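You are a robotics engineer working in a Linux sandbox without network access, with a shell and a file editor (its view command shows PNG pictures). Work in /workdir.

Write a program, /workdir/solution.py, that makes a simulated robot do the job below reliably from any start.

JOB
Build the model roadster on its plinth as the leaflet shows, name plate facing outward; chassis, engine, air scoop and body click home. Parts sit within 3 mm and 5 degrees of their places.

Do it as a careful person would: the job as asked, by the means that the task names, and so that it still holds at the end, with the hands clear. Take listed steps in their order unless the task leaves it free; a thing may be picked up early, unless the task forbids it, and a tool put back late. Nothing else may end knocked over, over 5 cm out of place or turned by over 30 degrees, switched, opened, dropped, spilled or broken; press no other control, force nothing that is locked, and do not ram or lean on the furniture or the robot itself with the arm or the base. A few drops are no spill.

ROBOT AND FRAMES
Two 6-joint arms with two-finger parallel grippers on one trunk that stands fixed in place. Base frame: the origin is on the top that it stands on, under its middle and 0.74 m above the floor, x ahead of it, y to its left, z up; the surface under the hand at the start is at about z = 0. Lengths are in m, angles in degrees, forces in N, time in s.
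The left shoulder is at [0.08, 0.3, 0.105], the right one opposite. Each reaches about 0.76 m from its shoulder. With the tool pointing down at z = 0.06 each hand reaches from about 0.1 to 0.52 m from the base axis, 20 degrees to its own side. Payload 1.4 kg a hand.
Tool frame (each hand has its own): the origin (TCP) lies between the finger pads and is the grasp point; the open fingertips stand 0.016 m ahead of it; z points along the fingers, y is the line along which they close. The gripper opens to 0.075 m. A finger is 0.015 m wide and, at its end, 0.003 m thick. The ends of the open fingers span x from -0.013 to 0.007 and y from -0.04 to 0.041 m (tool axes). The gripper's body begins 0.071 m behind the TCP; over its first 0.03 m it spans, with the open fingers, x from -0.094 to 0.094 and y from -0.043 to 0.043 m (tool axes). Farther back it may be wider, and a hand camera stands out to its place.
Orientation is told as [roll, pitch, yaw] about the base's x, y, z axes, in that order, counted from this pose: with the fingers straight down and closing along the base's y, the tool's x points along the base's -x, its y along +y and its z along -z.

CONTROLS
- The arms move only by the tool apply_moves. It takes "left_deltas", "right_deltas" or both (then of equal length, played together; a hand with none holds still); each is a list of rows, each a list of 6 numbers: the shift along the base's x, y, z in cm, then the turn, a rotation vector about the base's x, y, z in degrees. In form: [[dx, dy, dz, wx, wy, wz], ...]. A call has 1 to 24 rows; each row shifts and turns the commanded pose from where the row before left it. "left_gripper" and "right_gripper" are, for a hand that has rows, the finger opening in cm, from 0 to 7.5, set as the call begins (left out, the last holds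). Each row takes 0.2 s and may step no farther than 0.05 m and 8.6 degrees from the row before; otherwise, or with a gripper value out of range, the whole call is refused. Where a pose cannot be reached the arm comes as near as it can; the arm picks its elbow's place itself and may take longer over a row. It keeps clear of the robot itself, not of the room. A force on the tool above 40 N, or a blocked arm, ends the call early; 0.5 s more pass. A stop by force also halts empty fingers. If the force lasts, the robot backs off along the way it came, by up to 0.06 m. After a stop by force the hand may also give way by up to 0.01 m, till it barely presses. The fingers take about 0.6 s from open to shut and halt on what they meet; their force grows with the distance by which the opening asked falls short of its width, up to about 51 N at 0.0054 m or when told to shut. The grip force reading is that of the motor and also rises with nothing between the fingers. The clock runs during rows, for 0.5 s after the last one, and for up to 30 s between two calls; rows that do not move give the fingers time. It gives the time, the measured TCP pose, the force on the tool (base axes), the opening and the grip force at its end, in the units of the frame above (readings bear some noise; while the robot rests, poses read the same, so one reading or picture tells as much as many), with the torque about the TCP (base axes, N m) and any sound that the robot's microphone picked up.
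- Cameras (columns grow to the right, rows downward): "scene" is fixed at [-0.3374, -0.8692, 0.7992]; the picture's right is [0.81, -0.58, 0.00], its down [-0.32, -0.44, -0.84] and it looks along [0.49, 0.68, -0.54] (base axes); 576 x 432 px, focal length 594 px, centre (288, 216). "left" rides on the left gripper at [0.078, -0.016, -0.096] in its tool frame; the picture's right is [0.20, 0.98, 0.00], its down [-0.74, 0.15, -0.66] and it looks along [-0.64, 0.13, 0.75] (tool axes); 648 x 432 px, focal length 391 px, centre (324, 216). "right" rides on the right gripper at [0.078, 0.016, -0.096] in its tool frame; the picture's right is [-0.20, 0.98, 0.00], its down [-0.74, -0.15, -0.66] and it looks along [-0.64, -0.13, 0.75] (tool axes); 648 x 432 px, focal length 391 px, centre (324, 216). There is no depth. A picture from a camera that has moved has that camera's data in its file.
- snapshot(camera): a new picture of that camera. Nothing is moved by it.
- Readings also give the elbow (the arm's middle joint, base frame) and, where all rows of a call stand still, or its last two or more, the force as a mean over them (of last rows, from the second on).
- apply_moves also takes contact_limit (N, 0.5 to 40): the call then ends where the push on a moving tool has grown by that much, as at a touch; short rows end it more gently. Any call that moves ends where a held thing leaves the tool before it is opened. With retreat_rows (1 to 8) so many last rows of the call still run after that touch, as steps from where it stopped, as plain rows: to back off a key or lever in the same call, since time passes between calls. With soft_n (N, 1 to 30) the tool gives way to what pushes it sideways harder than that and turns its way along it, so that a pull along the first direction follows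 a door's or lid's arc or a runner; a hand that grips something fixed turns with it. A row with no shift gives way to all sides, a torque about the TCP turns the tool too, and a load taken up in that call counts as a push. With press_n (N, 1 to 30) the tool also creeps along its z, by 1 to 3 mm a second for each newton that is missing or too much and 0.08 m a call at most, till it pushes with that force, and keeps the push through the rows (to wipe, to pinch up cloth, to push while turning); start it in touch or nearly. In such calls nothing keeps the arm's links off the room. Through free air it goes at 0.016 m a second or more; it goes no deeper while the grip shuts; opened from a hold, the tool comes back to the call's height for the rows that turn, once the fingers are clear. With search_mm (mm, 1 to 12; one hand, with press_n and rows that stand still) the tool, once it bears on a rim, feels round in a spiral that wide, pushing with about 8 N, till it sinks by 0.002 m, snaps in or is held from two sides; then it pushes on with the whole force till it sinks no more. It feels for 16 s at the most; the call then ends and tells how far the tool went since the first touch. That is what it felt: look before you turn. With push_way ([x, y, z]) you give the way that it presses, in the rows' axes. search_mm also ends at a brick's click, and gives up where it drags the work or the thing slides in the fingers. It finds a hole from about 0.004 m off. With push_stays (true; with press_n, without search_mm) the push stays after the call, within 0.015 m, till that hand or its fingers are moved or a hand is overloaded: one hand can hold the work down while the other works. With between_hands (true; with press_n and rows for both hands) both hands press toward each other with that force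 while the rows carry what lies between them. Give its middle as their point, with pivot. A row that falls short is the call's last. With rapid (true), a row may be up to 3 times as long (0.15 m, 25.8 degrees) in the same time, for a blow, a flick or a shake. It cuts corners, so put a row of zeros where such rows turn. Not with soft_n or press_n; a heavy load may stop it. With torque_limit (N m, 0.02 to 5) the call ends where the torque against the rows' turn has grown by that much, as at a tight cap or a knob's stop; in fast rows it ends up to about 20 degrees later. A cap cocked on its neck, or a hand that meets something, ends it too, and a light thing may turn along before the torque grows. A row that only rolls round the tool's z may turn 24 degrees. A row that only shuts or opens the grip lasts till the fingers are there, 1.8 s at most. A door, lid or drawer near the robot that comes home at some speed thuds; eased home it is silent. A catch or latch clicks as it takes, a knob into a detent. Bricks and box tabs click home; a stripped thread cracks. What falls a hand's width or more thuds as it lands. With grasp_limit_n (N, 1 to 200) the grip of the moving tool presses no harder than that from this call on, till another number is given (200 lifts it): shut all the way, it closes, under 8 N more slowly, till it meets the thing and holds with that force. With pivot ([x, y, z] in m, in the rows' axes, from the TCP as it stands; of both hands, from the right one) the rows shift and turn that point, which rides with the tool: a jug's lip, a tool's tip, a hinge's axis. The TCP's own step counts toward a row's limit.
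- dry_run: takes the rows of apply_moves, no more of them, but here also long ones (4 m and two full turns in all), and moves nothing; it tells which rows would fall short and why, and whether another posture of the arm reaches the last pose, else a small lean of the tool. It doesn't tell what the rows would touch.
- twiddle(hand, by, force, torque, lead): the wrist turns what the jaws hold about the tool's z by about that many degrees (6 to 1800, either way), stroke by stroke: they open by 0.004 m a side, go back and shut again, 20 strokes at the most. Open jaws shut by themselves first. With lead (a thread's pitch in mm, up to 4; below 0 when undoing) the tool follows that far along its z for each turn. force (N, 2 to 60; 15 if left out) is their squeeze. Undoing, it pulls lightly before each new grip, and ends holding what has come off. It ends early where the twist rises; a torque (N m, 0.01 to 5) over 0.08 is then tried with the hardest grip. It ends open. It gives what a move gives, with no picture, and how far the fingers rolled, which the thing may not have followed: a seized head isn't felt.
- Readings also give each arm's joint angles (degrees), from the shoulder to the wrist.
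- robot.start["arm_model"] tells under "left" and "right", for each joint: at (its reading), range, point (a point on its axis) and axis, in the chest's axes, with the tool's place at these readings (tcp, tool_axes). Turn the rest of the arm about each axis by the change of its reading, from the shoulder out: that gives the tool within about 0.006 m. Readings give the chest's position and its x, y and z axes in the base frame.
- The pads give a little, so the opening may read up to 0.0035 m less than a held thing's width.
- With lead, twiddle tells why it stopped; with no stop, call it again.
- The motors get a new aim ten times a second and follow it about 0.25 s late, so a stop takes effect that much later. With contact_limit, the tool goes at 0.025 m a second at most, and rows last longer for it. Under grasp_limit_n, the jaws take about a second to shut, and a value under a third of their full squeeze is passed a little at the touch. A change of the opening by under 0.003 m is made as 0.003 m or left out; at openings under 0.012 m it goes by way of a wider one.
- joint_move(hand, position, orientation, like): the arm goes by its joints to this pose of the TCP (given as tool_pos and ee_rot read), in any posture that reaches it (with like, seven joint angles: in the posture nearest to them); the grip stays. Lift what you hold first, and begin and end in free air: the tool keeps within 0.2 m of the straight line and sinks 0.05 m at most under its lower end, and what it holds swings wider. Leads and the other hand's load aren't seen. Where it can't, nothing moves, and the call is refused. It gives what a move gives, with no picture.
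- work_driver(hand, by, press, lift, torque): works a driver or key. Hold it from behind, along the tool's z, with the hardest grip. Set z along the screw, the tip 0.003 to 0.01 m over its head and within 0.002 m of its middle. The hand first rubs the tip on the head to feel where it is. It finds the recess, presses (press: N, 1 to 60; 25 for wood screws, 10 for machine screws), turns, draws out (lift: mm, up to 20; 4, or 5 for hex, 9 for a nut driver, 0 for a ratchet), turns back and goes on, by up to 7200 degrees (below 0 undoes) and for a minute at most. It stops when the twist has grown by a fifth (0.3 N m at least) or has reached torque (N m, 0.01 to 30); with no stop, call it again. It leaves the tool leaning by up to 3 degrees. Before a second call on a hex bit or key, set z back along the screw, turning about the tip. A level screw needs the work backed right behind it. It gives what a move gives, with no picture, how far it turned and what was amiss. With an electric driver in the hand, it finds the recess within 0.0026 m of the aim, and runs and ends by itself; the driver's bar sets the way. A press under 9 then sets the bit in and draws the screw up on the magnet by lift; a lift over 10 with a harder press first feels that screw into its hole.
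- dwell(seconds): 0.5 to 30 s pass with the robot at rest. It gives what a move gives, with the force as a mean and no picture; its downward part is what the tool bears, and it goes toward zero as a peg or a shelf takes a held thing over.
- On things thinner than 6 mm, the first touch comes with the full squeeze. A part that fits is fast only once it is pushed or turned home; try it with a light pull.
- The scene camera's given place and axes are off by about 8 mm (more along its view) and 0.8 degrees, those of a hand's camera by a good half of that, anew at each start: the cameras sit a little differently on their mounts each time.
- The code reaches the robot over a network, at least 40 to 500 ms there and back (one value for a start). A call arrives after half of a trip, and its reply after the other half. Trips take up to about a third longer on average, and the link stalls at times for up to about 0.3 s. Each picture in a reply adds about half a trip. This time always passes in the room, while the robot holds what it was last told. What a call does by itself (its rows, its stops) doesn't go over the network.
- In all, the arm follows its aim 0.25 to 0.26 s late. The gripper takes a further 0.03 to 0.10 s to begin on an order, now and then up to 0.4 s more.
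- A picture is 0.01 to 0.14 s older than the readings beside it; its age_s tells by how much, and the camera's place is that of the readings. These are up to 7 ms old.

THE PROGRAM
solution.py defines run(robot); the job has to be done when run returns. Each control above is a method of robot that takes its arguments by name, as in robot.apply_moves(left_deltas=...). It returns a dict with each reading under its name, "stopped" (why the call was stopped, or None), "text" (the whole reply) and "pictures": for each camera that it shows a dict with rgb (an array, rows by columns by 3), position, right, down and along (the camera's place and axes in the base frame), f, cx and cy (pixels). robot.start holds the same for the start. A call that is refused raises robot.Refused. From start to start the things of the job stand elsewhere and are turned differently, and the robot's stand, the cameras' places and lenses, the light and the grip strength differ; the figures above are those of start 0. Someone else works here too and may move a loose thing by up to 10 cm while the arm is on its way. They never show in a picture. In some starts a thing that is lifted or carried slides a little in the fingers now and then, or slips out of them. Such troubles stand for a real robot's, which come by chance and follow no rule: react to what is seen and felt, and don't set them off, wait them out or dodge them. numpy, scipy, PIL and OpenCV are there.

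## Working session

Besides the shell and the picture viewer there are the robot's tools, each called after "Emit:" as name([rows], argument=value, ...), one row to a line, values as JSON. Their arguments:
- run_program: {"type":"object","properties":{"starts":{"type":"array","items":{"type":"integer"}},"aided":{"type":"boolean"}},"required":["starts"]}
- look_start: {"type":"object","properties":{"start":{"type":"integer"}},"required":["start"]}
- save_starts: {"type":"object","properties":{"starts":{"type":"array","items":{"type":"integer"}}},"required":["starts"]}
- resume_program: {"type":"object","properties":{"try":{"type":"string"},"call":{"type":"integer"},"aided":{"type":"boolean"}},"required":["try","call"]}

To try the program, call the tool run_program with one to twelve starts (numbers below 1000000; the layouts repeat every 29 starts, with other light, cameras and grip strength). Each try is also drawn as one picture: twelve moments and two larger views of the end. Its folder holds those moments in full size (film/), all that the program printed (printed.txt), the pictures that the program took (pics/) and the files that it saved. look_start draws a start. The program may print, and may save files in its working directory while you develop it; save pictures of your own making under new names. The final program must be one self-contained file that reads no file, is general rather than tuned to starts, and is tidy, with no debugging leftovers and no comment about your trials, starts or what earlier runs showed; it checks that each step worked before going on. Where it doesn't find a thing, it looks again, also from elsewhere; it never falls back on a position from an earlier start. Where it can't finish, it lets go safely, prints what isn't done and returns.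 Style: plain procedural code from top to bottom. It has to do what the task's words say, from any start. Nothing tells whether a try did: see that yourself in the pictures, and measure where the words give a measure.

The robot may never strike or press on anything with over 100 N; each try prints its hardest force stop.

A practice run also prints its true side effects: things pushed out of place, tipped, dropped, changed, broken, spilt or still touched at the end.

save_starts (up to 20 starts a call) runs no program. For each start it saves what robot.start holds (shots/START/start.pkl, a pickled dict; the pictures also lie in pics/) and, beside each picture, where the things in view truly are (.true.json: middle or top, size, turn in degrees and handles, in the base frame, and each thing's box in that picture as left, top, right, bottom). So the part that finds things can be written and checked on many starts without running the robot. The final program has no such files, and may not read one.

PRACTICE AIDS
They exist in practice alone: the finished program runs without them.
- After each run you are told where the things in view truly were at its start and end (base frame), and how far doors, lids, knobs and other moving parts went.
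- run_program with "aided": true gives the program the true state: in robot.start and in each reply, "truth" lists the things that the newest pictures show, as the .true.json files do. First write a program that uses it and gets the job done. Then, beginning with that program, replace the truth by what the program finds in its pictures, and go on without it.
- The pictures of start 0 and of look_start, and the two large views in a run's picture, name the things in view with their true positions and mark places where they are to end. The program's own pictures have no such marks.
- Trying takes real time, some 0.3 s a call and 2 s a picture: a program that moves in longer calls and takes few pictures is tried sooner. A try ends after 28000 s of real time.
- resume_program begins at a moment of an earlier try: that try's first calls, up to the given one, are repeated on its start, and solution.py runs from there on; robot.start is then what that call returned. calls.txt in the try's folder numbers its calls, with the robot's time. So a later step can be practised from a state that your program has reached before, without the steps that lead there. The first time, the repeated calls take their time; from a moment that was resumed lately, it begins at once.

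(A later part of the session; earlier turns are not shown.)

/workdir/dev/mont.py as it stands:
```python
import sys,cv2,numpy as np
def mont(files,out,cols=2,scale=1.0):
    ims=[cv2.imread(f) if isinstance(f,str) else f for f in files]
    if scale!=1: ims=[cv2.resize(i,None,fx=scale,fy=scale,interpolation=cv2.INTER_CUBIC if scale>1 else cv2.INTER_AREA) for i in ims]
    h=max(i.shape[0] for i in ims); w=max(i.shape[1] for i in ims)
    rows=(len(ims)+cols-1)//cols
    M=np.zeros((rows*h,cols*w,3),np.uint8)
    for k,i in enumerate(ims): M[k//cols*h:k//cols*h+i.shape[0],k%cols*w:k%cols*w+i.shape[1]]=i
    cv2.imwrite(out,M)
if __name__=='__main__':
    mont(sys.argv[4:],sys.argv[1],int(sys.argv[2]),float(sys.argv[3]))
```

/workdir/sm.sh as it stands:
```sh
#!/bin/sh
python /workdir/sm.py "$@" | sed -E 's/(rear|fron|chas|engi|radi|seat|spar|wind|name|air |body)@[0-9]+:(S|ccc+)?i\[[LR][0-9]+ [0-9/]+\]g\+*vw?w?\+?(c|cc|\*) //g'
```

```bash
cd /workdir; cat src/60_find.py; cat dev/tail.py
```

```text
# ---------------------------------------------------------------- finding things

CHANCE = np.random.default_rng(1)
FIELD = np.mgrid[0.06:0.62:0.004, -0.54:0.54:0.004].transpose(1, 2, 0)


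def new_thing(kind, T):
    return {"kind": kind, "model": KIT[kind], "pose": T, "built": None}


def bodies(things, but=()):
    return [(thing["model"], thing["pose"]) for thing in things if not any(thing is other for other in but)]


def relief(things, all_of_them=False):
    """Height map, a mm to the cell, of what a loose part may lie on, or of all things."""
    heights = np.zeros((700, 1200), np.float32)
    solids = [carry(thing["pose"], corners) for thing in things if all_of_them or thing["built"] or thing["kind"] in FLOORS
              for corners in thing["model"]["solids"][: 1 if "board" in thing["kind"] and not all_of_them else None]]
    for corners in sorted(solids, key=lambda c: c[:, 2].max()):
        cells = np.rint(corners[:, 1::-1] / MM + (600, 0)).astype(np.int32)
        cv2.fillConvexPoly(heights, cv2.convexHull(cells), corners[:, 2].max())
    return heights


def height_at(heights, points):
    cells = (points[..., :2] / MM + (0.5, 600.5)).astype(int)
    return heights[cells[..., 0].clip(0, 699), cells[..., 1].clip(0, 1199)]


def lowered(model, poses, heights):
    """The poses let down until they touch, and how far their weight is above the highest ground beneath."""
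    feet = carry_each(poses, model["feet"])
    ground = height_at(heights, feet)
    poses = shifted(poses, (ground - feet[..., 2]).max(-1)[..., None] * UP)
    return poses, carry_each(poses, model["weight"])[..., 2] - ground.max(-1)


def likely_places(model, views, heights, count):
    """Places on the table where the views agree on the model's main paint."""
    paint = np.bincount(model["paint"][model["paint"] != ANY]).argmax()
    size = np.ptp(model["corners"], axis=0)
    points = np.float32(np.dstack([FIELD, height_at(heights, FIELD) + min(size[2] / 2, 0.012)]))
    gains, telling = zip(*[evidence(view, points, paint) for view in views])
    heat = (np.sum(np.maximum(gains, -0.2), 0) / (np.sum(telling, 0) + 1)).clip(0).astype(np.float32)
    blur = np.median(size) / 0.012
    heat = cv2.GaussianBlur(heat, (0, 0), blur) - 0.7 * cv2.GaussianBlur(heat, (0, 0), 2 * model["radius"] / 0.006)
    peaks = np.argwhere((heat == cv2.dilate(heat, np.ones((9, 9)))) & (heat > max(0.3 * heat.max(), 0.005)))
    return [np.float64(points[i, j]) for i, j in sorted(peaks, key=lambda at: -heat[at[0], at[1]])[:count]]


def best_views(views, model, point, count):
    """The views that show most of what lies at this point, and largest."""
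    cloud = point + np.vstack([np.zeros(3), np.eye(3), -np.eye(3)]) * model["radius"] * (0.7, 0.7, 0.2)
    worth = [view["telling"].take(pixel_of(view, cloud)).mean() ** 2 / np.linalg.norm(view["pose"][:3, 3] - point)
             for view in views]
    return [views[k] for k in np.argsort(worth)[::-1][:count] if worth[k] > 0.3]


def climb(model, poses, views, heights, steps, keep, tilt=1.0, count=120, by_edges=False):
    """Shift and turn poses at random towards better scores, resting on the heights if any. Returns those kept, best first."""
    sitting = lowered(model, poses, relief([]))[1]
    scale = np.r_[1, 1, 0.6, np.array([0.6 * tilt, 0.6 * tilt, 0.8]) / model["radius"]]
    for step in steps:
        moves = CHANCE.normal(size=(len(poses), 9, 6)) * step * scale
        moves[:, 0], moves[:, :3 if heights is None else 6, 3:5] = 0, 0
        R = Rotation.from_rotvec(moves[..., 3:].reshape(-1, 3)).as_matrix().reshape(-1, 9, 3, 3) @ poses[:, None, :3, :3]
        tried = pose(R, carry_each(poses, model["middle"])[:, None] + moves[..., :3] - R @ model["middle"])
        tried, raised = (tried, sitting[:, None]) if heights is None else lowered(model, tried, heights)
        total, shown = (score.reshape(-1, 9) for score in colour_scores(model, tried.reshape(-1, 4, 4), views, count))
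        scores = total - 0.15 * shown * ((raised - sitting[:, None]) / MM).clip(0)
        if by_edges and step < 6 * MM:
            scores += 1.5 * edge_scores(model, tried.reshape(-1, 4, 4), views, 5 if step > 2 * MM else 2.5).reshape(-1, 9)
        order = np.argsort(-scores.max(1))[: max(keep, int(0.7 * len(poses)))]
        poses, sitting = tried[order, scores.argmax(1)[order]], sitting[order]
    return poses


def like(model, T, near):
    """The pose that looks the same as T and is turned least from near."""
    options = T @ model["alike"]
    T = options[np.einsum("kij,ij->k", options[:, :3, :3], near[:3, :3]).argmax()]
    if model["round"] is not None:
        about = turn_of(T[:3, :3].T @ near[:3, :3])[model["round"]]
        T = T @ pose(spin(model["round"], about))
    return T


def gap_between(model, A, B):
    """Distance between the middles and angle between two poses of a model, its likenesses aside."""
    return apart(like(model, A, B) @ pose(p=model["middle"]), B @ pose(p=model["middle"]))


def lettering(view, T):
    """From -1 to 1, whether the view shows the dark line of letters where the name plate at this pose has it."""
    points = carry(T, np.array([[(x, -2, z) for x in np.arange(-21, 21, 0.5)] for z in (17, 12.3, 21.7)]) * MM)
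    facing, seen = unit(T[:3, 3] - view["pose"][:3, 3]) @ T[:3, 1], in_view(view, points).all(0)
    if facing < 0.25 or seen.mean() < 0.4:
        return 0.0
    line, below, above = LOGS[view["rgb"][..., 0].take(pixel_of(view, points[:, seen]))].mean(1)
    return facing * np.clip((min(below, above) - line - 0.025) / 0.025, -1, 1)


def red_dots(view, T):
    """From -1 to 1, whether the view shows the two red dots where the air scoop at this pose has them."""
    patch = [(0, 0, 0), (0, 1, 0), (0, -1, 0), (0, 0, 1), (0, 0, -1)]
    points = carry(T, (np.array([(11.2, y, z) for z in (10.5, 4.2) for y in both(3.1)])[:, None] + patch) * MM)
    facing = unit(view["pose"][:3, 3] - T[:3, 3]) @ T[:3, 0]
    if facing < 0.2 or not in_view(view, points).all():
        return 0.0
    redness = hues(view["rgb"].reshape(-1, 3)[pixel_of(view, points)])[..., 0].mean(1)
    return 2 * facing * np.clip((redness[:2].min() - redness[2:].max() - 0.04) / 0.2, -1, 1)


def merit(model, T, views, others):
    """How well the model at this pose shows in the views, by colours and edges, and in how many whole views."""
    total = shown = 0.0
    things = [(model, T)] + others
    telltale = np.bincount(model["paint"])[model["paint"]]
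    telltale = np.sqrt(telltale.max() / telltale)
    for view in views:
        points, normals = carry(T, model["spot"][:500]), model["normal"][:500] @ T[:3, :3].T
        facing = (unit(view["pose"][:3, 3] - points) * normals).sum(1).clip(0) * 4 / len(points)
        index = np.flatnonzero(facing)
        index = index[unhidden(view, points[index], things)]
        gain, telling = evidence(view, points[index], paints_facing(model["paint"][index], normals[index]))
        total += gain @ (facing[index] * telltale[index])
        shown += (0.5 + 0.5 * telling) @ facing[index]
        total += lettering(view, T) if model is KIT["name plate"] else red_dots(view, T) if model is KIT["air scoop"] else 0
        index = outline(view, model, T, things, 5000)
        if len(index) > 5:
            found = match_edges(view, carry(T, model["edge"][index]), model["way"][index] @ T[:3, :3].T, 1.2)[1]
            total += (found - 0.35) @ model["length"][index] / (3 * np.ptp(model["corners"], axis=0).sum()) * 2
    return total / (shown + 0.5), shown


def nearby(things, point, reach):
    return [(model, T) for model, T in things if np.linalg.norm(carry(T, model["middle"]) - point) < model["radius"] + reach]


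def spreads_for(model):
    return (3, 1.5, 1) if model["radius"] < 0.04 else (6, 3, 1.5, 1)


def scenery(things, point, reach):
    """What a part near this point may lie on, and what may hide it."""
    return {"heights": relief(things), "clutter": relief(things, True),
            "others": nearby(bodies([thing for thing in things if "board" not in thing["kind"]]), point, reach + 0.03)}


def laid_flat(model, T, scene):
    """The pose squared to the ground, if it is nearly so and the ground is level there; else None."""
    T = like(model, T, pose(spin(2, heading(T @ pose(spin(2, 90 * DEG))) - 90 * DEG))) if model["round"] == 1 else T
    axis = np.abs(T[2, :3]).argmax()
    R = turn(np.cross(T[:3, axis] * np.sign(T[2, axis]), UP)) @ T[:3, :3]
    flat = lowered(model, pose(R, carry(T, model["middle"]) - R @ model["middle"]), scene["heights"])[0]
    feet = carry(flat, model["feet"])[:, None] + spin(2, np.arange(4) * 90 * DEG)[:, 0] * 0.002
    level = np.ptp(height_at(scene["clutter"], feet)) < 0.5 * MM
    return flat if level and apart(flat, T)[1] < 9 * DEG and abs(flat[2, 3] - T[2, 3]) < 0.005 else None


def inside(things, point):
    """Whether a point lies within any of these things."""
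    depths = [(depth_in(model, carry(inv(T), [point]))[0], model["hole"]) for model, T in things]
    return any(depth[~hole].min() < -MM and depth[hole].min(initial=1) > 0 for depth, hole in depths)


def judged(model, poses, views, scene, count, weights=None):
    """The first few distinct poses laid on the views, as (merit, whole views, pose), best first. Square ones are likelier."""
    found, begun = [], []
    for T in poses:
        if len(found) < count and all(d > 3 * MM or a > 15 * DEG for d, a in (gap_between(model, T, B) for B in begun)):
            begun.append(T)
            flat = laid_flat(model, T, scene)
            resting = belief((3, 3, 0.7), (2.5, 2.5, 8) if flat is None else (0.2, 0.2, 8))
            T = fit([(model, np.eye(4))], T if flat is None else flat, views, scene["others"],
                    resting if weights is None else weights, None, spreads_for(model), 200)[0]
            worth, shown = merit(model, T, views, scene["others"])
            likely = 0.03 * (T[2, 2] > 0.9) - 0.08 * (model["round"] != 1 and np.abs(T[2, :3]).max() < np.cos(6 * DEG))
            found.append((worth + likely - inside(scene["others"], carry(T, model["middle"])), shown, T))
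    return sorted(found, key=lambda guess: -guess[0])


def place_for(things, step):
    """Where a step's part belongs, going by where its floor lies."""
    *place, degrees = step[2]
    return things[FLOORS.index(step[1])]["pose"] @ pose(spin(2, degrees * DEG), np.multiply(place, MM))


def racks_of(kind, things):
    return [place_for(things, rack) for rack in RACKS if rack[0] == kind]


def guesses(kind, point, views, things, scene, count, by_edges):
    """Poses of a part that may lie at this point, as (merit, whole views, pose), best first."""
    model = KIT[kind]
    rests = model["rests"][np.r_[0, 0, :len(model["rests"])]]
    turns = (spin(2, np.arange(16) * 22.5 * DEG + CHANCE.uniform())[:, None] @ rests).reshape(-1, 3, 3)
    anchors = (model["spot"][CHANCE.integers(len(model["spot"]), size=len(turns))] + model["middle"]) / 2
    begins = pose(turns, point - (turns @ anchors[..., None])[..., 0])
    racks = [T for T in racks_of(kind, things) if np.linalg.norm(T[:3, 3] - point) < 0.04]
    found = [(worth + 0.1, shown, T) for worth, shown, T in judged(model, racks, views, scene, 2, belief((3, 3, 0.7), 1))]
    ring = point + spin(2, np.arange(16) * 22.5 * DEG)[:, 0] * model["radius"] * np.resize((0.2, 0.6), (16, 1))
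    cluttered = (height_at(scene["clutter"], ring) - height_at(scene["heights"], ring)).max() > 0.004
    for heights in [scene["heights"]] + [scene["clutter"]] * int(cluttered):
        poses = climb(model, begins, views, heights, np.geomspace(0.3 * model["radius"], 0.6 * MM, 9), 24, by_edges=by_edges)
        found += judged(model, poses, views, scene, count)
    return sorted(found, key=lambda guess: -guess[0])


def propped(model, poses, views, scene):
    """Poses near these in which a part may lean on something, as (merit, whole views, pose), best first."""
    poses = climb(model, np.repeat(poses, 12, 0), views, None, np.geomspace(0.005, 0.6 * MM, 12), 6, 2.0, by_edges=True)
    return judged(model, poses, views, scene, 2, belief(2, 5))


def mistakable(model, T):
    """Poses in which the model's main piece fills about the same space as at T."""
    turns, low, high = Rotation.create_group("O").as_matrix(), model["solids"][0].min(0), model["solids"][0].max(0)
    turns = turns[np.abs(np.abs(turns) @ model["half"] - model["half"]).max(1) < 0.2 * model["half"].min() + 0.5 * MM]
    return T @ pose(turns, (low + high) / 2 - turns @ (low + high) / 2)


def spot_part(kind, pictures, things, in_vain):
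    """The best guess at where a part lies, from pictures of the whole table, with its merit.

    A place counts the less, the more often it was looked at in vain.
    """
    model, heights = KIT[kind], relief(things)
    views = [backdrop(picture, things) for picture in pictures]
    found = [(-9.0, None)]
    for point in likely_places(model, views, heights, 3 + len(in_vain)) + [T[:3, 3] for T in racks_of(kind, things)[:1]]:
        chosen, scene = best_views(views, model, point, 4), scenery(things, point, model["radius"])
        if chosen:
            options = guesses(kind, point, chosen, things, scene, 3, model["paints"][0] == CHROME)
            options += judged(model, mistakable(model, options[0][2]), chosen, scene, 8 * (kind == "air scoop"))
            found += [(worth - 0.3 * sum(np.linalg.norm(carry(T, model["middle"]) - place) < 0.025 for place in in_vain), T)
                      for worth, _, T in options]
    return max(found, key=lambda guess: guess[0])


def slab_of(kind):
    """The flat block that a board or the plinth chiefly is."""
    model = build([(KIT[kind]["solids"][0] / MM, list(PAINTS)[KIT[kind]["paints"][0]], "sharp")], 3)
    top = model["normal"][:, 2] > 0.5
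    model.update({key: model[key][top] for key in ("spot", "normal", "paint")}, feet=model["corners"], weight=model["middle"])
    return model


def find_floors(arms, pictures, chassis_side):
    """Find the boards and the plinth, and from them the arms' errors. Gives none unless all three show clearly."""
    flat = relief([])
    for arm in arms:
        arm["errors"] = USUAL_ERRORS
    place_cameras(pictures)
    views, floors = [backdrop(picture, []) for picture in pictures], []
    for kind, side, turns in zip(FLOORS, (chassis_side, -chassis_side, 0), ([-90], [-90], range(0, 180, 15))):
        slab = slab_of(kind)
        poses = [pose(spin(2, a * DEG), p) for p in likely_places(slab, views, flat, 4) if p[1] * side >= 0 for a in turns]
        if not poses:
            return []
        T = climb(slab, np.array(poses), views, flat, np.geomspace(0.03, 0.003, 10), 3, 0, 300)[0]
        floors.append(dict(new_thing(kind, T), model=slab))
    for spreads, rough in (((6, 3, 1.5), True), ((6, 3, 1.5, 1), False), ((2, 1, 1), False)):
        calibrate(arms, sight_floors(floors, pictures, views if rough else None, spreads))
        place_cameras(pictures)
    shares = [face_floor(floor, pictures, count) for floor, count in zip(floors, (2, 4, 2))]
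    calibrate(arms, sight_floors(floors, pictures, None, (1.5, 1)))
    place_cameras(pictures)
    note("floors", np.round(shares, 2).tolist())
    return floors if min(shares) > 0.42 else []


def sight_floors(floors, pictures, views, spreads):
    """Sightings of the floors in the pictures, by their edges; with views, first roughly by their colours."""
    sightings, flat = [], relief([])
    for k, picture in enumerate(pictures):
        for floor in floors:
            model, T = floor["model"], floor["pose"]
            if in_view(picture, carry(T, model["spot"][:200])).mean() < 0.12:
                continue
            if views:
                T = climb(model, np.array([T] * 3), [views[k]], flat, np.geomspace(0.012, 0.001, 14), 2, 0, 800)[0]
            T, found, firmness = fit([(model, np.eye(4))], T, [picture], (), belief(8, 2), None, spreads, 400)
            if found > 0.45:
                sightings.append(sighting(picture, floor, T, firmness))
    return sightings


def face_floor(floor, pictures, count):
    """Tell from its fittings which way round a board or the plinth lies. Gives the share of them that was found."""
    model, middle = KIT[floor["kind"]], floor["model"]["middle"]

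    def fittings_found(T):
        found = []
        for picture in pictures:
            index = outline(picture, model, T, [(model, T)])
            index = index[model["piece"][index] > 0]
            if len(index):
                found += list(match_edges(picture, carry(T, model["edge"][index]), model["way"][index] @ T[:3, :3].T, 1.5)[1])
        return np.mean(found or 0)

    turns = spin(2, np.arange(count) * 2 * np.pi / count)
    floor.update(model=model, pose=max(floor["pose"] @ pose(turns, middle - turns @ middle), key=fittings_found))
    return fittings_found(floor["pose"])


def find_leaflet(pictures, floors):
    """Stand the leaflet where it covers the most pixels of paper and the fewest of table."""
    eyes, rays, gains = [], [], []
    for view in (backdrop(picture, floors) for picture in pictures):
        pixels = np.argwhere(view["telling"][::14, ::14])[:, ::-1] * 14
        rays.append(sight(view, pixels))
        eyes.append(np.broadcast_to(view["pose"][:3, 3], rays[-1].shape))
        gains.append(evidence(view, eyes[-1] + rays[-1], list(PAINTS).index("paper"))[0])
    eyes, rays, gains = map(np.concatenate, (eyes, rays, gains))
    options = []
    for yaw in np.radians([-12, -6, 0, 6, 12]):
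        axes = spin(2, yaw) @ spin(1, LEAN)
        eye, ray = eyes @ axes, rays @ axes
        for x in np.arange(0.3, 0.62, 0.006):
            foot = np.array([x, 0, 0]) @ spin(1, LEAN)
            hits = eye - foot + ray * (foot[0] - eye[:, [0]]) / np.maximum(ray[:, [0]], 1e-3)
            sums, ends = np.histogram(hits[:, 1], 200, (-0.5, 0.5), weights=gains * (hits[:, 2] > 0))
            covered = np.convolve(sums, np.ones(84), "valid")
            options.append((covered.max(), x, ends[covered.argmax() + 42], yaw))
    _, x, y, yaw = max(options)
    T = pose(spin(2, yaw)) @ pose(p=(x, y, 0))
    T = fit([(KIT["leaflet"], np.eye(4))], T, pictures, (), belief((6, 6, 0.2), (0.1, 0.1, 3)), None, (6, 3, 1.5), 300)[0]
    return new_thing("leaflet", T)


# ======== dev
import pickle,time,os
np.set_printoptions(precision=1,suppress=True,linewidth=200)
SC=np.r_[[MM]*3,[DEG]*3]
_L=open('log.txt','w');_n=[0];_W={}
def log(*a):
    r=_W.get('robot');print(f"[{_W.get('calls',0)} {time.process_time():.0f}s]",*a,file=_L,flush=True)
def draw(pic,things,others=(),size=420,pad=25):
    im=(255*(pic['rgb'][:,:,::-1]/255.)**.7).astype(np.uint8)
    P=[project(pic,carry(T,m['edge'][outline(pic,m,T,list(things)+list(others),1200)]))[0] for m,T in things]
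    A=np.vstack([project(pic,carry(T,m['corners']))[0] for m,T in things]).clip(0,(647,431))
    x0,y0=np.maximum(A.min(0)-pad,0).astype(int);x1,y1=(A.max(0)+pad).astype(int);im=im[y0:y1,x0:x1]
    sc=size/max(im.shape[:2]);im=cv2.resize(im,None,fx=sc,fy=sc,interpolation=cv2.INTER_CUBIC)
    for k,p in enumerate(P):
        for u,v in ((p-[x0,y0]+.5)*sc-.5): cv2.circle(im,(int(u*16),int(v*16)),6,[(0,255,0),(255,0,255),(0,255,255),(255,255,0)][k%4],-1,cv2.LINE_8,4)
    return cv2.rotate(im,cv2.ROTATE_180)
def save(tag,im):
    _n[0]+=1;os.makedirs('o',exist_ok=True);cv2.putText(im,f'{_n[0]} {tag}',(3,14),0,.45,(0,0,0),3);cv2.putText(im,f'{_n[0]} {tag}',(3,14),0,.45,(0,255,255));cv2.imwrite(f'o/{_n[0]:03d}.jpg',im,[1,92]);return f'#{_n[0]}'
def slim(p): return dict({k:p[k] for k in('pose','f','centre','opening','angles')},rgb=cv2.imencode('.png',p['rgb'])[1],hand=p['arm']['hand'],grey=p['arm']['grey'],mount=p['arm']['mount'])
def dump(**k):
    k['errors']={a['hand']:a['errors'] for a in _W['world']['arms']};k['things']=[{a:b for a,b in t.items() if a!='model'} for t in _W['world']['things']];pickle.dump(k,open(f'o/{_n[0]:03d}.pkl','wb'))
def odd(text): return [l for l in text.split('\n') if l and not l.startswith(('left_','right_','clock','chest')) and 'allow a turn' not in l and 'stops so far' not in l and 'every row is in reach' not in l]
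def where(m,T): return (carry(T,m['middle'])/MM).round(),'yaw',round(heading(T)/DEG),'up',T[2,:3].round(2).tolist()
def note(tag,*a):
    if tag=='inspect':
        th,views,found,raw=a;T=found[0][2];ims=[draw(v,[(th['model'],T)],size=260,pad=12) for v in views]
        s=save(th['kind'],np.hstack([np.pad(i,((0,262-i.shape[0]),(0,2),(0,0))) for i in ims]));dump(tag=tag,kind=th['kind'],pics=[slim(v) for v in raw],T=T,T0=th['pose'])
        log('inspect',th['kind'],s,*where(th['model'],T),[(round(float(w),2),int(gap_between(th['model'],B,T)[1]/DEG)) for w,_,B in found[:4]],round(found[0][1],1))
    elif tag=='refit':
        things,pic,T,found,others=a;D=T@inv(things[0]['pose']);s=save('refit '+things[0]['kind'],draw(pic,[(t['model'],D@t['pose']) for t in things],others,600 if things[0]['kind']=='plinth' else 420));dump(tag=tag,pics=[slim(pic)],T=T,kinds=[t['kind'] for t in things])
        log('  refit',things[0]['kind'],s,round(found,2),between(things[0]['pose'],T)/SC)
    elif tag=='load':
        th,pics,T,found,d,others,tool,held,bite=a;ims=[draw(p,[(th['model'],T)],others,pad=45) for p in pics];s=save('load',np.hstack([np.pad(i,((0,422-i.shape[0]),(0,2),(0,0))) for i in ims]));dump(tag=tag,pics=[slim(p) for p in pics],T=T,kind=th['kind'],tool=tool,held=held,bite=bite);log('  load'+'2'*(len(pics)>1),s,round(found,2),d/SC)
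    elif tag=='gripped': log('  gripped',round(a[0]['opening']/MM,1),'of',round(a[1]['width']/MM,1),between(np.eye(4),a[2])/SC)
    elif tag=='hover': log('  hover',a[0]/SC)
    elif tag=='down': log('  down',a[2],int(a[3]),a[1]/SC,round(a[0]['opening']/MM,1))
    elif tag=='survey': _W['world']=a[0];log('survey',[(t['kind'][:5],*(middle_of(t)[:2]/MM).round().astype(int).tolist()) for t in a[0]['things'] if not t['built']])
    elif tag=='plan':
        th,leg=a;tl=lambda T:int(np.arccos(np.clip(-(T@leg['grasp'])[2,2],-1,1))/DEG)
        log('PLAN',th['kind'],*(['none'] if leg is None else [leg['arm']['hand'],'final' if leg['final'] else ('lay-by',where(th['model'],leg['target'])),'width',round(leg['width']/MM),'tilt',tl(th['pose']),tl(leg['target'])]))
    elif tag=='check':
        world,th,pics,goal,fs=a;s=save('check',draw(pics[-1],[(th['model'],th['pose'])],bodies(car_of(world))));dump(tag=tag,pics=[slim(p) for p in pics],T=th['pose'],kind=th['kind'],goal=goal)
        log('  check',s,[round(float(f),2) for f in fs],between(goal,like(th['model'],th['pose'],goal))/SC)
    else: log(tag,*a)
class Proxy:
    def __init__(s,r): s.r=r;s.start=r.start;s.Refused=r.Refused
    def __getattr__(s,n):
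        def f(*a,**k):
            r=getattr(s.r,n)(*a,**k);_W['calls']=_W.get('calls',0)+1
            _W['pics']=_W.get('pics',0)+(n=='snapshot')
            if _W['pics']>280: raise StopIteration
            if n!='snapshot' and (odd(r['text']) or r['stopped']): log('   !!',odd(r['text']),r['stopped'])
            if r.get('truth'): _W['truth']=r['truth']
            return r
        return f
_run=run
def run(robot):
    try: _run(Proxy(robot))
    except StopIteration: log('CAPPED')
    except Exception:
        import traceback;log(traceback.format_exc());raise
    log('END',_W['pics']);cv2.imwrite('end.jpg',robot.snapshot(camera='scene')['pictures']['scene']['rgb'][:,:,::-1])
```

```bash
cd /workdir; ./sm.sh 029 | cut -c1-900; cat dev/lib.py dev/ed.py; cat dev/p8.py
```

```text
029_start101 rear@83:Si[L6 0/14]gvccc fron@162:i[L6 0/0]gvwccci[L6 0/0]gvc radi@291:ii[L30 7/7]gvwwcc seat@399:i[R~7 7/7]gi[L7 7/8]gvwc seat@518:iSi[R~7 0/0]gi[L7 22/22]gvc cccccccccc END 744c 182p 378s
029_start102 chas@151:i[L50 0/0]gv*w seat@301:i[R7 14/14]gvwwwc seat@377:i[R~7 0/0]gi[L7 7/7]gvc ccccccc END 591c 140p 286s
029_start104 chas@167:i[L50 0/0]gv*w air @531:i[L~22 14/15]i[L~15 0/0]gi[L22 30/60]gvww+vw+v+vw+v+v+vw+v{451 'the left forearm leant on something, up to 5 N'] None}{454 'the left forearm leant on something, up to 6 N'] None}Si[L14 0/0]gv* seat@720:i[R~20 37/37]gi[R~20 0/0]gi[R~20 52/37]gi[R7 14/15]gvwwc name@908:i[R~4 0/0]g{867 'stopped in row 16 (right hand): the held thing left the}i[R54 15/14]gvwc ccccccc END 927c 197p 606s
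029_start105 radi@389:ii[L~30 1/0]gii[L30 37/52]gii[L~30 0/0]gi[L30 37/52]gii[L30 37/52]gii[L30 44/44]gvw+c air @469:i[L~22 3/0]gi[L14 7/7]gv{462 'heard: snap', 'stopped in row 4 (left hand): the force }r seat@612:i[R~20 0/0]gi[L7 22/22]gvww+cc body@1074:ccci[R58 22/22]gSccci[R58 22/22]gScccci[R58 22/22]gSccci[R58 22/22]gScccci[R58 22/22]gSccci[R58 22/22]gv* CAPPED END 1120c 281p 542s
029_start112 air @316:i[L~22 5/7]i[L~22 13/15]gi[R22 30/60]gvw* ccccccc END 589c 146p 275s
029_start87 air @330:iSi[L22 7/7]gvr+vr*r seat@422:i[R7 7/7]gvwwwc ccccccc END 648c 154p 357s
029_start88 rear@98:Si[L6 0/0]gvccci chas@212:i[L~50 0/0]gi[L50 7/7]gvw* seat@564:i[R~20 0/0]gi[R~10 14/15]gi[R~20 52/37]gi[R~7 0/0]gi[L7 22/21]gvwc body@719:ccci[L58 0/0]ccci[L58 14/15]gSccci[L58 14/14]gv* wind@811:i[L4 8/7]g++vwww+c ccccccc END 869c 195p 682s
029_start89 rear@112:Si[L6 4/0]gvccci[L6 0/0]gvc seat@430:i[L~20 0/0]gi[L~20 52/37]gi[L7 0/0]gvcc cccccc END 697c 156p 404s
029_start91 radi@327:iSi[R~30 44/45]gi[R30 7/7]gvc air @393:ii[L22 7/7]gvrr+v* seat@465:i[R~7 0/0]gi[L7 37/52]gvwc seat@528:i[R~7 0/0]gi[R7 22/22]gvcc ccccccccc END 749c 176p 384s
029_start93 body@447:ccci[R~58 7/7]gccci[L58 7/7]gvw* wind@651:cccccccccc<OFF windscreen>i[L4 16/8]g++v+c cccccccc END 670c 168p 346s
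029_start95 chas@207:i[L~50 3/0]g{134 'stopped in row 5 (left hand): the held thing left the t}i[L~50 3/0]gi[L50 7/7]gv* air @317:ii[L22 7/7]gv* seat@416:i[R~7 0/0]gi[R~7 0/0]gi[L7 14/14]gvwc seat@482:i[L7 14/14]gvwww+vw+cc body@576:ccci[R~58 0/0]gccccci[L58 7/7]gvw* ccccccc END 729c 173p 382s
029_start99 engi@230:i[L36 0/0]gvrr+vrr+vww* air @336:i[L~15 0/0]gi[R22 30/59]gv* seat@379:i[R7 14/14]gvwwwc cccccc END 620c 140p 302s
import sys,pickle,glob,os
sys.path.insert(0,'/workdir/dev')
for f in sorted(glob.glob('/workdir/src/*.py')): exec(compile(open(f).read(),f,'exec'))
from mont import mont
rx=lambda a:spin(0,a);ry=lambda a:spin(1,a);rz=lambda a:spin(2,a)
np.set_printoptions(precision=3,suppress=True,linewidth=200)
def rundir(run): return sorted(glob.glob(f'/workdir/runs/{run}*'))[0]
def load(run,k): return pickle.load(open(rundir(run)+f'/snap{k:03d}.pkl','rb'))
def nsnap(run): return len(glob.glob(rundir(run)+'/snap*.pkl'))
def mkpic(d,cam=None):
    cam=cam or d['cam'];p=d['pictures'][cam]
    R=Rotation.from_matrix(np.c_[p['right'],p['down'],p['along']]).as_matrix()
    rgb=p['rgb'];tone=cv2.GaussianBlur((np.sqrt(rgb/255.)*255*256).astype(np.uint16),(0,0),0.6)
    free=np.zeros(rgb.shape[:2],bool);free[3:-3,3:-3]=True
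    if cam!='scene':
        m=np.zeros(rgb.shape[:2],np.uint8)
        polys=[[(195,140),(245,160),(275,432),(0,432),(0,380)],[(410,105),(460,110),(648,290),(648,432),(460,432)],[(0,360),(648,360),(648,432),(0,432)]]
        for q in polys: cv2.fillPoly(m,[np.array(q)],1)
        if cam=='left': m=m[:,::-1]
        free&=m==0
    return dict(pose=pose(R,p['position']),f=p['f'],centre=np.array([p['cx']-.5,p['cy']-.5]),rgb=rgb,tone=tone,free=free,grain=1.0,cam=cam,d=d)
def truth(d,name):
    return [t for t in d['truth'] if t['name']==name]
def overlay(pic,things,scale=2,crop=True,pad=15,rot=True,others=(),text=None):
    im=(255*(pic['rgb'][:,:,::-1]/255.)**.7).astype(np.uint8)
    P=[project(pic,carry(T,m['edge'][outline(pic,m,T,list(things)+list(others),3000)]))[0] for m,T in things]
    A=np.vstack(P) if P else np.zeros((0,2))
    x0=y0=0
    if crop and len(A):
        x0,y0=np.maximum(A.min(0)-pad,0).astype(int);x1,y1=(A.max(0)+pad).astype(int);im=im[y0:y1,x0:x1]
    if scale>20: scale=scale/max(im.shape[:2])
    im=cv2.resize(im,None,fx=scale,fy=scale,interpolation=cv2.INTER_CUBIC)
    cols=[(0,255,0),(255,0,255),(0,255,255),(255,255,0),(0,0,255),(255,128,0)]
    for k,p in enumerate(P):
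        for u,v in ((p-[x0,y0]+.5)*scale-.5): cv2.circle(im,(int(round(u*16)),int(round(v*16))),10 if scale>2.5 else 4,cols[k%6],-1,cv2.LINE_8 if scale<=2.5 else cv2.LINE_AA,4)
    if rot and pic['cam']!='scene': im=cv2.rotate(im,cv2.ROTATE_180)
    if text is not None: cv2.putText(im,str(text),(3,15),0,.5,(0,0,0),3);cv2.putText(im,str(text),(3,15),0,.5,(0,255,255))
    return im
def rectify(pic,T,xr,yr,res=6,grid=10):
    # plane z=0 of T, ranges in mm
    xs=np.arange(xr[0],xr[1],1/res);ys=np.arange(yr[1],yr[0],-1/res)
    X,Y=np.meshgrid(xs,ys);P=carry(T,np.stack([X,Y,0*X],-1)*MM)
    im=sample(np.ascontiguousarray(pic['rgb'][:,:,::-1]),project(pic,P)[0]);im=(255*(im/255.)**.7).astype(np.uint8)
    for x in range(int(np.ceil(xr[0]/grid))*grid,int(xr[1]),grid):
        u=int((x-xr[0])*res);im[::4,u]=(0,255,255);cv2.putText(im,str(x),(u+1,10),0,.35,(0,255,0))
    for y in range(int(np.ceil(yr[0]/grid))*grid+grid*(yr[0]%grid==0),int(yr[1]),grid):
        v=int((yr[1]-y)*res);im[v,::4]=(0,255,255);cv2.putText(im,str(y),(1,v-1),0,.35,(0,255,0))
    return im

NAMES={'model plinth':'plinth','thin-tyred axle':'front axle','fat-tyred axle':'rear axle','model radiator':'radiator','bucket seat':'seat','spare wheel':'spare wheel','model windscreen':'windscreen','name plate':'name plate','model chassis':'chassis','model engine':'engine','air scoop':'air scoop','roadster body':'body','chassis parts board':'chassis board','coach parts board':'coach board','roadster leaflet':'leaflet'}
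def survey_data(d):
    D=pickle.load(open(d+'/data.pkl','rb'));tr={}
    for r in D:
        r['shot']['rgb']=cv2.imdecode(r['shot']['rgb'],1)
        for t in r['truth'] or []:
            if t['name'] in NAMES: tr[(t['name'],tuple(np.round(t['centre'],2)))]=dict(t,kind=NAMES[t['name']])
    arms={r['hand']:dict(hand=r['hand'],side=SIDES[r['hand']],errors=np.zeros(24),read_mount=r['read_mount'],mount=r['read_mount'],white=None) for r in D}
    return D,arms,list(tr.values())
def truth_pose(t,M):
    R=rz(t['yaw']*DEG);return pose(R,np.array(t['centre'])-R@M['middle'])
SC=np.r_[[MM]*3,[DEG]*3]
def calibrated(d):
    D,arms,tr=survey_data(d);cal,marks=pickle.load(open(d+'/truecal.pkl','rb'))
    for h,(e,m) in cal.items(): arms[h].update(errors=e,mount=m)
    pics=[dict(new_picture(arms[r['hand']],r['shot'],r['opening']),cam=r['hand'],r=r) for r in D]
    MID={'plinth':[0,-.0075,0],'chassis board':[0,0,0],'coach board':[0,0,0]};A=[];B=[]
    for t in tr:
        if t['kind'] in MID: A.append(t['centre'][:2]);B.append(carry(marks[t['kind']],MID[t['kind']])[:2])
    A=np.array(A);B=np.array(B);a=A-A.mean(0);b=B-B.mean(0);yaw=np.arctan2((a[:,0]*b[:,1]-a[:,1]*b[:,0]).sum(),(a*b).sum())
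    G=pose(rz(yaw));G[:2,3]=B.mean(0)-G[:2,:2]@A.mean(0)
    return arms,tr,pics,marks,G
RUNS=sorted(glob.glob('/workdir/runs/009*')+glob.glob('/workdir/runs/010*'))
def leaflet_pose(t):
    R=rz((t['yaw']+90)*DEG);return pose(R,np.array([*t['centre'][:2],0])-R@[.0965,0,0])
def sample(image, pixels):
    """Image values at pixels given as rows by columns by 2."""
    pixels = np.asarray(pixels, np.float32)
    return cv2.remap(image, pixels[..., 0], pixels[..., 1], cv2.INTER_LINEAR, borderMode=cv2.BORDER_REPLICATE)


def note(*a): pass
def restore(run,n):
    d=pickle.load(open(rundir(run)+f'/o/{n:03d}.pkl','rb'));things=[dict(t,model=KIT[t['kind']]) for t in d['things']]
    arms={h:dict(hand=h,side=s,errors=USUAL_ERRORS,opening=.075,load=None,barred=[],bias=np.zeros(6)) for h,s in SIDES.items()}
    for h,e in d.get('errors',{}).items(): arms[h]['errors']=e
    for a in arms.values(): a['angles']=a['aim']=mirrored(a,PARK)
    pics=[]
    for p in d['pics']:
        a=arms[p['hand']];a.update(grey=p['grey'],mount=p['mount']);rgb=cv2.imdecode(p['rgb'],1)
        q=dict(p,arm=a,rgb=rgb,grain=1.0,tone=cv2.GaussianBlur(TONES[rgb],(0,0),0.6),cam=p['hand']);q['free']=beside_gripper(q);pics.append(q)
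    return d,dict(arms=list(arms.values()),things=things,plinth=things[2],in_vain=[]),pics
import json
def run_pics(run,n):
    """all hand pictures of a run, with the calibration of dump n"""
    d,w,_=restore(run,n);rd=rundir(run);out=[]
    for k in sorted(glob.glob(rd+'/o/*.pkl')):
        e=pickle.load(open(k,'rb'))
        for p in e['pics']:
            a=w['arms'][p['hand']=='right'];a.update(grey=p['grey'],mount=p['mount'])
        if all('grey' in a for a in w['arms']): break
    for a in w['arms']:
        j=json.load(open(rd+f"/pics/000_{a['hand']}.json"));s=a['side']
        st=pickle.load(open(f"/workdir/shots/{rd.split('start')[-1]}/start.pkl",'rb'))
        a['read_mount']=inv(read_pose(st,a['hand']))@camera_pose(st['pictures'][a['hand']])
        a.setdefault('mount',a['read_mount']);a.setdefault('grey',w['arms'][0].get('grey'))
    def get(f):
        a=w['arms'][f.endswith('right.png')];j=json.load(open(f[:-3]+'json'));rgb=cv2.imread(f)[:,:,::-1].copy()
        ang=solve(a['side'],camera_pose(j)@inv(a['read_mount']))
        p=dict(arm=a,angles=ang,opening=.075,rgb=rgb,f=j['f'],centre=np.array([j['cx'],j['cy']])-.5,pose=tool_at(a,ang)@a['mount'],tone=cv2.GaussianBlur(TONES[rgb],(0,0),.6),cam=a['hand']);p['free']=beside_gripper(p);return p
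    return w,[f for f in sorted(glob.glob(rd+'/pics/*.png')) if 'scene' not in f][2:],get
def sub(path, old, new):
    path='/workdir/'+path; s=open(path).read(); assert s.count(old)==1,(path,old,s.count(old)); open(path,'w').write(s.replace(old,new))
def subfn(path,name,new):
    import re
    path='/workdir/'+path; s=open(path).read(); i=s.index('def '+name+'('); m=re.search(r'\n\n\n(?=\S)|\n\n(?=[A-Z])|\Z',s[i:])
    j=i+m.start(); open(path,'w').write(s[:i]+new.strip('\n')+(s[j:] if s[j:] else '\n'))
from lib import *
import time,lib,collections
run_,n=sys.argv[1],int(sys.argv[2]);d,w,pics=restore(run_,n)
th=[t for t in w['things'] if t['kind']==d['kind'] and not t['built']][0];th['pose']=d['T']
step=[s for s in STEPS if s[0]==d['kind']][-1];goal=place_for(w['things'],step)
C=collections.Counter();_s=lib.stance;t0=time.time()
def st(world,arm,thing,T,grasp,width,built):
    r=_s(world,arm,thing,T,grasp,width,built);C[('goal' if built else 'src' if T is thing['pose'] or (T==thing['pose']).all() else 'lay',arm['hand'],'ok' if r[0]<1 else 'poor' if r[0]<99 else 'inf')]+=1
    if time.time()-t0>60: print(C);sys.exit()
    return r
lib.stance=st
leg=plan(w,th,goal@th["model"]["alike"],True);print(leg and (leg['arm']['hand'],leg['final'],leg['cost']),time.time()-t0,C)
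```

```bash
cd /workdir/runs/029_start105; grep -n "PLAN radiator" -A4 log.txt | cut -c1-200 | head -60; echo; cat ../02[79]*/log.txt | grep gripped | sed 's/[][]/ /g' | awk '{m=sqrt($7*$7+$8*$8+$9*$9); if (m>1.9) print}' | cut -c1-120
```

```text
76:[202 134s] PLAN radiator left ('lay-by', (array([298., 318.,  12.]), 'yaw', 56, 'up', [1.0, 0.0, 0.0])) width 30 tilt 1 0
77-[204 134s]   refit radiator #35 0.6 [-0.   0.1 -0.3 -0.3  0.6  0.3]
78-[209 134s]   gripped 28.9 of 30.0 [-0.1 -0.   1.1 -0.2 -0.   0.2]
79-[212 135s]   load #36 0.61 [-0.6  0.2  0.1  0.2  4.1  0.1]
80-[215 136s]   load #37 0.64 [ 0.1  0.1  0.  -0.1  0.8  0.4]
--
83:[239 149s] PLAN radiator left final width 30 tilt 37 52
84-[241 149s]   refit radiator #40 0.68 [ 1.4  0.9 -0.4  0.4 -0.2  0. ]
85-[250 149s]   gripped 0.0 of 30.0 [-1.8 -1.3  0.3 -0.  -0.6  0.2]
86-[264 155s] inspect radiator #41 [320. 342.  11.] yaw 118 up [1.0, -0.0, -0.0] [(1.52, 0), (1.47, 179), (0.97, 77), (0.73, 92)] 3.2
87-[268 160s] inspect radiator #42 [320. 342.  11.] yaw 142 up [1.0, -0.0, -0.0] [(1.73, 0), (1.6, 179), (1.33, 89), (1.28, 89)] 5.1
88:[268 191s] PLAN radiator left ('lay-by', (array([322., 339.,  12.]), 'yaw', 73, 'up', [1.0, 0.0, 0.0])) width 30 tilt 0 0
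89-[270 192s]   refit radiator #43 0.63 [-0.2  0.3 -0.2 -0.1  0.4 -0.4]
90-[275 192s]   gripped 29.2 of 30.0 [ 0.4  0.4  1.  -0.1 -0.  -0. ]
91-[278 193s]   load #44 0.64 [-0.   0.2  0.   0.1 -0.2  0.1]
92-[280 193s]   load #45 0.6 [-0.3  0.2  0.1  0.1 -1.2 -0.1]
--
94:[293 199s] PLAN radiator left final width 30 tilt 37 52
95-[295 200s]   refit radiator #47 0.63 [ 0.3 -1.7 -0.5  0.3 -0.1 -0.6]
96-[303 200s]   gripped 0.0 of 30.0 [-1.5 -0.8  0.7  0.1 -0.4  0.1]
97-[317 204s] inspect radiator #48 [325. 356.  11.] yaw 136 up [1.0, -0.0, 0.0] [(1.42, 0), (1.35, 179), (1.24, 0), (1.2, 179)] 3.3
98-[321 208s] inspect radiator #49 [327. 358.  13.] yaw 43 up [1.0, 0.0, 0.0] [(1.5, 0), (1.4, 179), (1.25, 0), (1.19, 92)] 5.1
99:[321 212s] PLAN radiator left final width 30 tilt 37 52
100-[323 212s]   refit radiator #50 0.63 [ 0.  -1.9 -0.5  0.4 -0.2 -0.6]
101-[331 212s]   gripped 0.0 of 30.0 [-2.3 -2.1  0.7  0.4 -0.4  0.1]
102-[345 216s] inspect radiator #51 [344. 376.   9.] yaw 41 up [0.98, -0.01, 0.18] [(1.16, 0), (1.16, 179), (1.14, 178), (1.09, 160)] 3.0
103-[350 221s] inspect radiator #52 [345. 376.  13.] yaw -28 up [1.0, 0.01, 0.01] [(1.71, 0), (1.57, 179), (1.32, 89), (1.32, 90)] 5.2
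104:[350 223s] PLAN radiator left final width 30 tilt 44 44
105-[352 224s]   refit radiator #53 0.59 [ 0.1  0.6 -0.3  0.1 -0.1 -0.4]
106-[359 224s]   gripped 28.6 of 30.0 [ 3.1  1.5 -0.4 -0.4  0.7  0.3]
107-[362 224s]   load #54 0.75 [-4.   0.2  3.5 -0.   0.9 -0. ]
108-[367 225s]   load #55 0.72 [ 0.6 -0.   0.1 -0.2 -1.1  0.1]

 494 204s    gripped 28.1 of 30.0  -0.1 -1.8 -1.   0.1 -0.1 -0.  
 358 138s    gripped 6.1 of 7.0  -1.7 -0.4 -0.8  0.2 -0.3  0.  
 436 179s    gripped 57.3 of 57.6  -0.7  1.2  1.5 -0.2  0.1 -0.1 
 664 272s    gripped 2.8 of 3.8   1.   2.1  0.5 -0.1 -0.  -0.1 
 279 168s    gripped 19.5 of 20.0  -1.8  1.5  4.2 -0.  -0.7  0.  
 759 389s    gripped 46.9 of 48.0  -0.3  2.1  0.2 -0.2 -0.2  0.1 
 794 397s    gripped 0.0 of 48.0  -1.   2.4  1.3 -0.2 -0.5 -0.1 
 846 411s    gripped 46.8 of 48.0  -2.4  1.3  0.4 -0.1 -0.2 -0.4 
 887 424s    gripped 2.9 of 4.0   1.   1.2  1.4 -0.3 -0.1  0.2 
 223 98s    gripped 33.4 of 35.6   1.2  1.8  0.6 -0.3  0.   0.1 
 346 147s    gripped 6.0 of 7.0  -1.8  0.4 -1.6 -0.  -0.3 -0.  
 308 161s    gripped 21.0 of 22.2  -1.6  0.5  1.5 -0.1 -0.2 -0.  
 250 149s    gripped 0.0 of 30.0  -1.8 -1.3  0.3 -0.  -0.6  0.2 
 331 212s    gripped 0.0 of 30.0  -2.3 -2.1  0.7  0.4 -0.4  0.1 
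 359 224s    gripped 28.6 of 30.0   3.1  1.5 -0.4 -0.4  0.7  0.3 
 540 284s    gripped 18.6 of 19.6   2.2  0.6  2.1 -0.2  0.4  0.2 
 170 83s    gripped 33.3 of 35.6   1.7 -0.4  1.  -0.   0.1 -0.1 
 779 639s    gripped 2.9 of 3.8   1.6 -1.5  2.7  0.2  0.2 -0.  
 447 271s    gripped 6.0 of 7.0  -1.8  1.7 -1.7 -0.3 -0.   0.1 
 605 340s    gripped 3.1 of 3.8   1.7 -1.   1.3  0.1  0.2 -0.  
```

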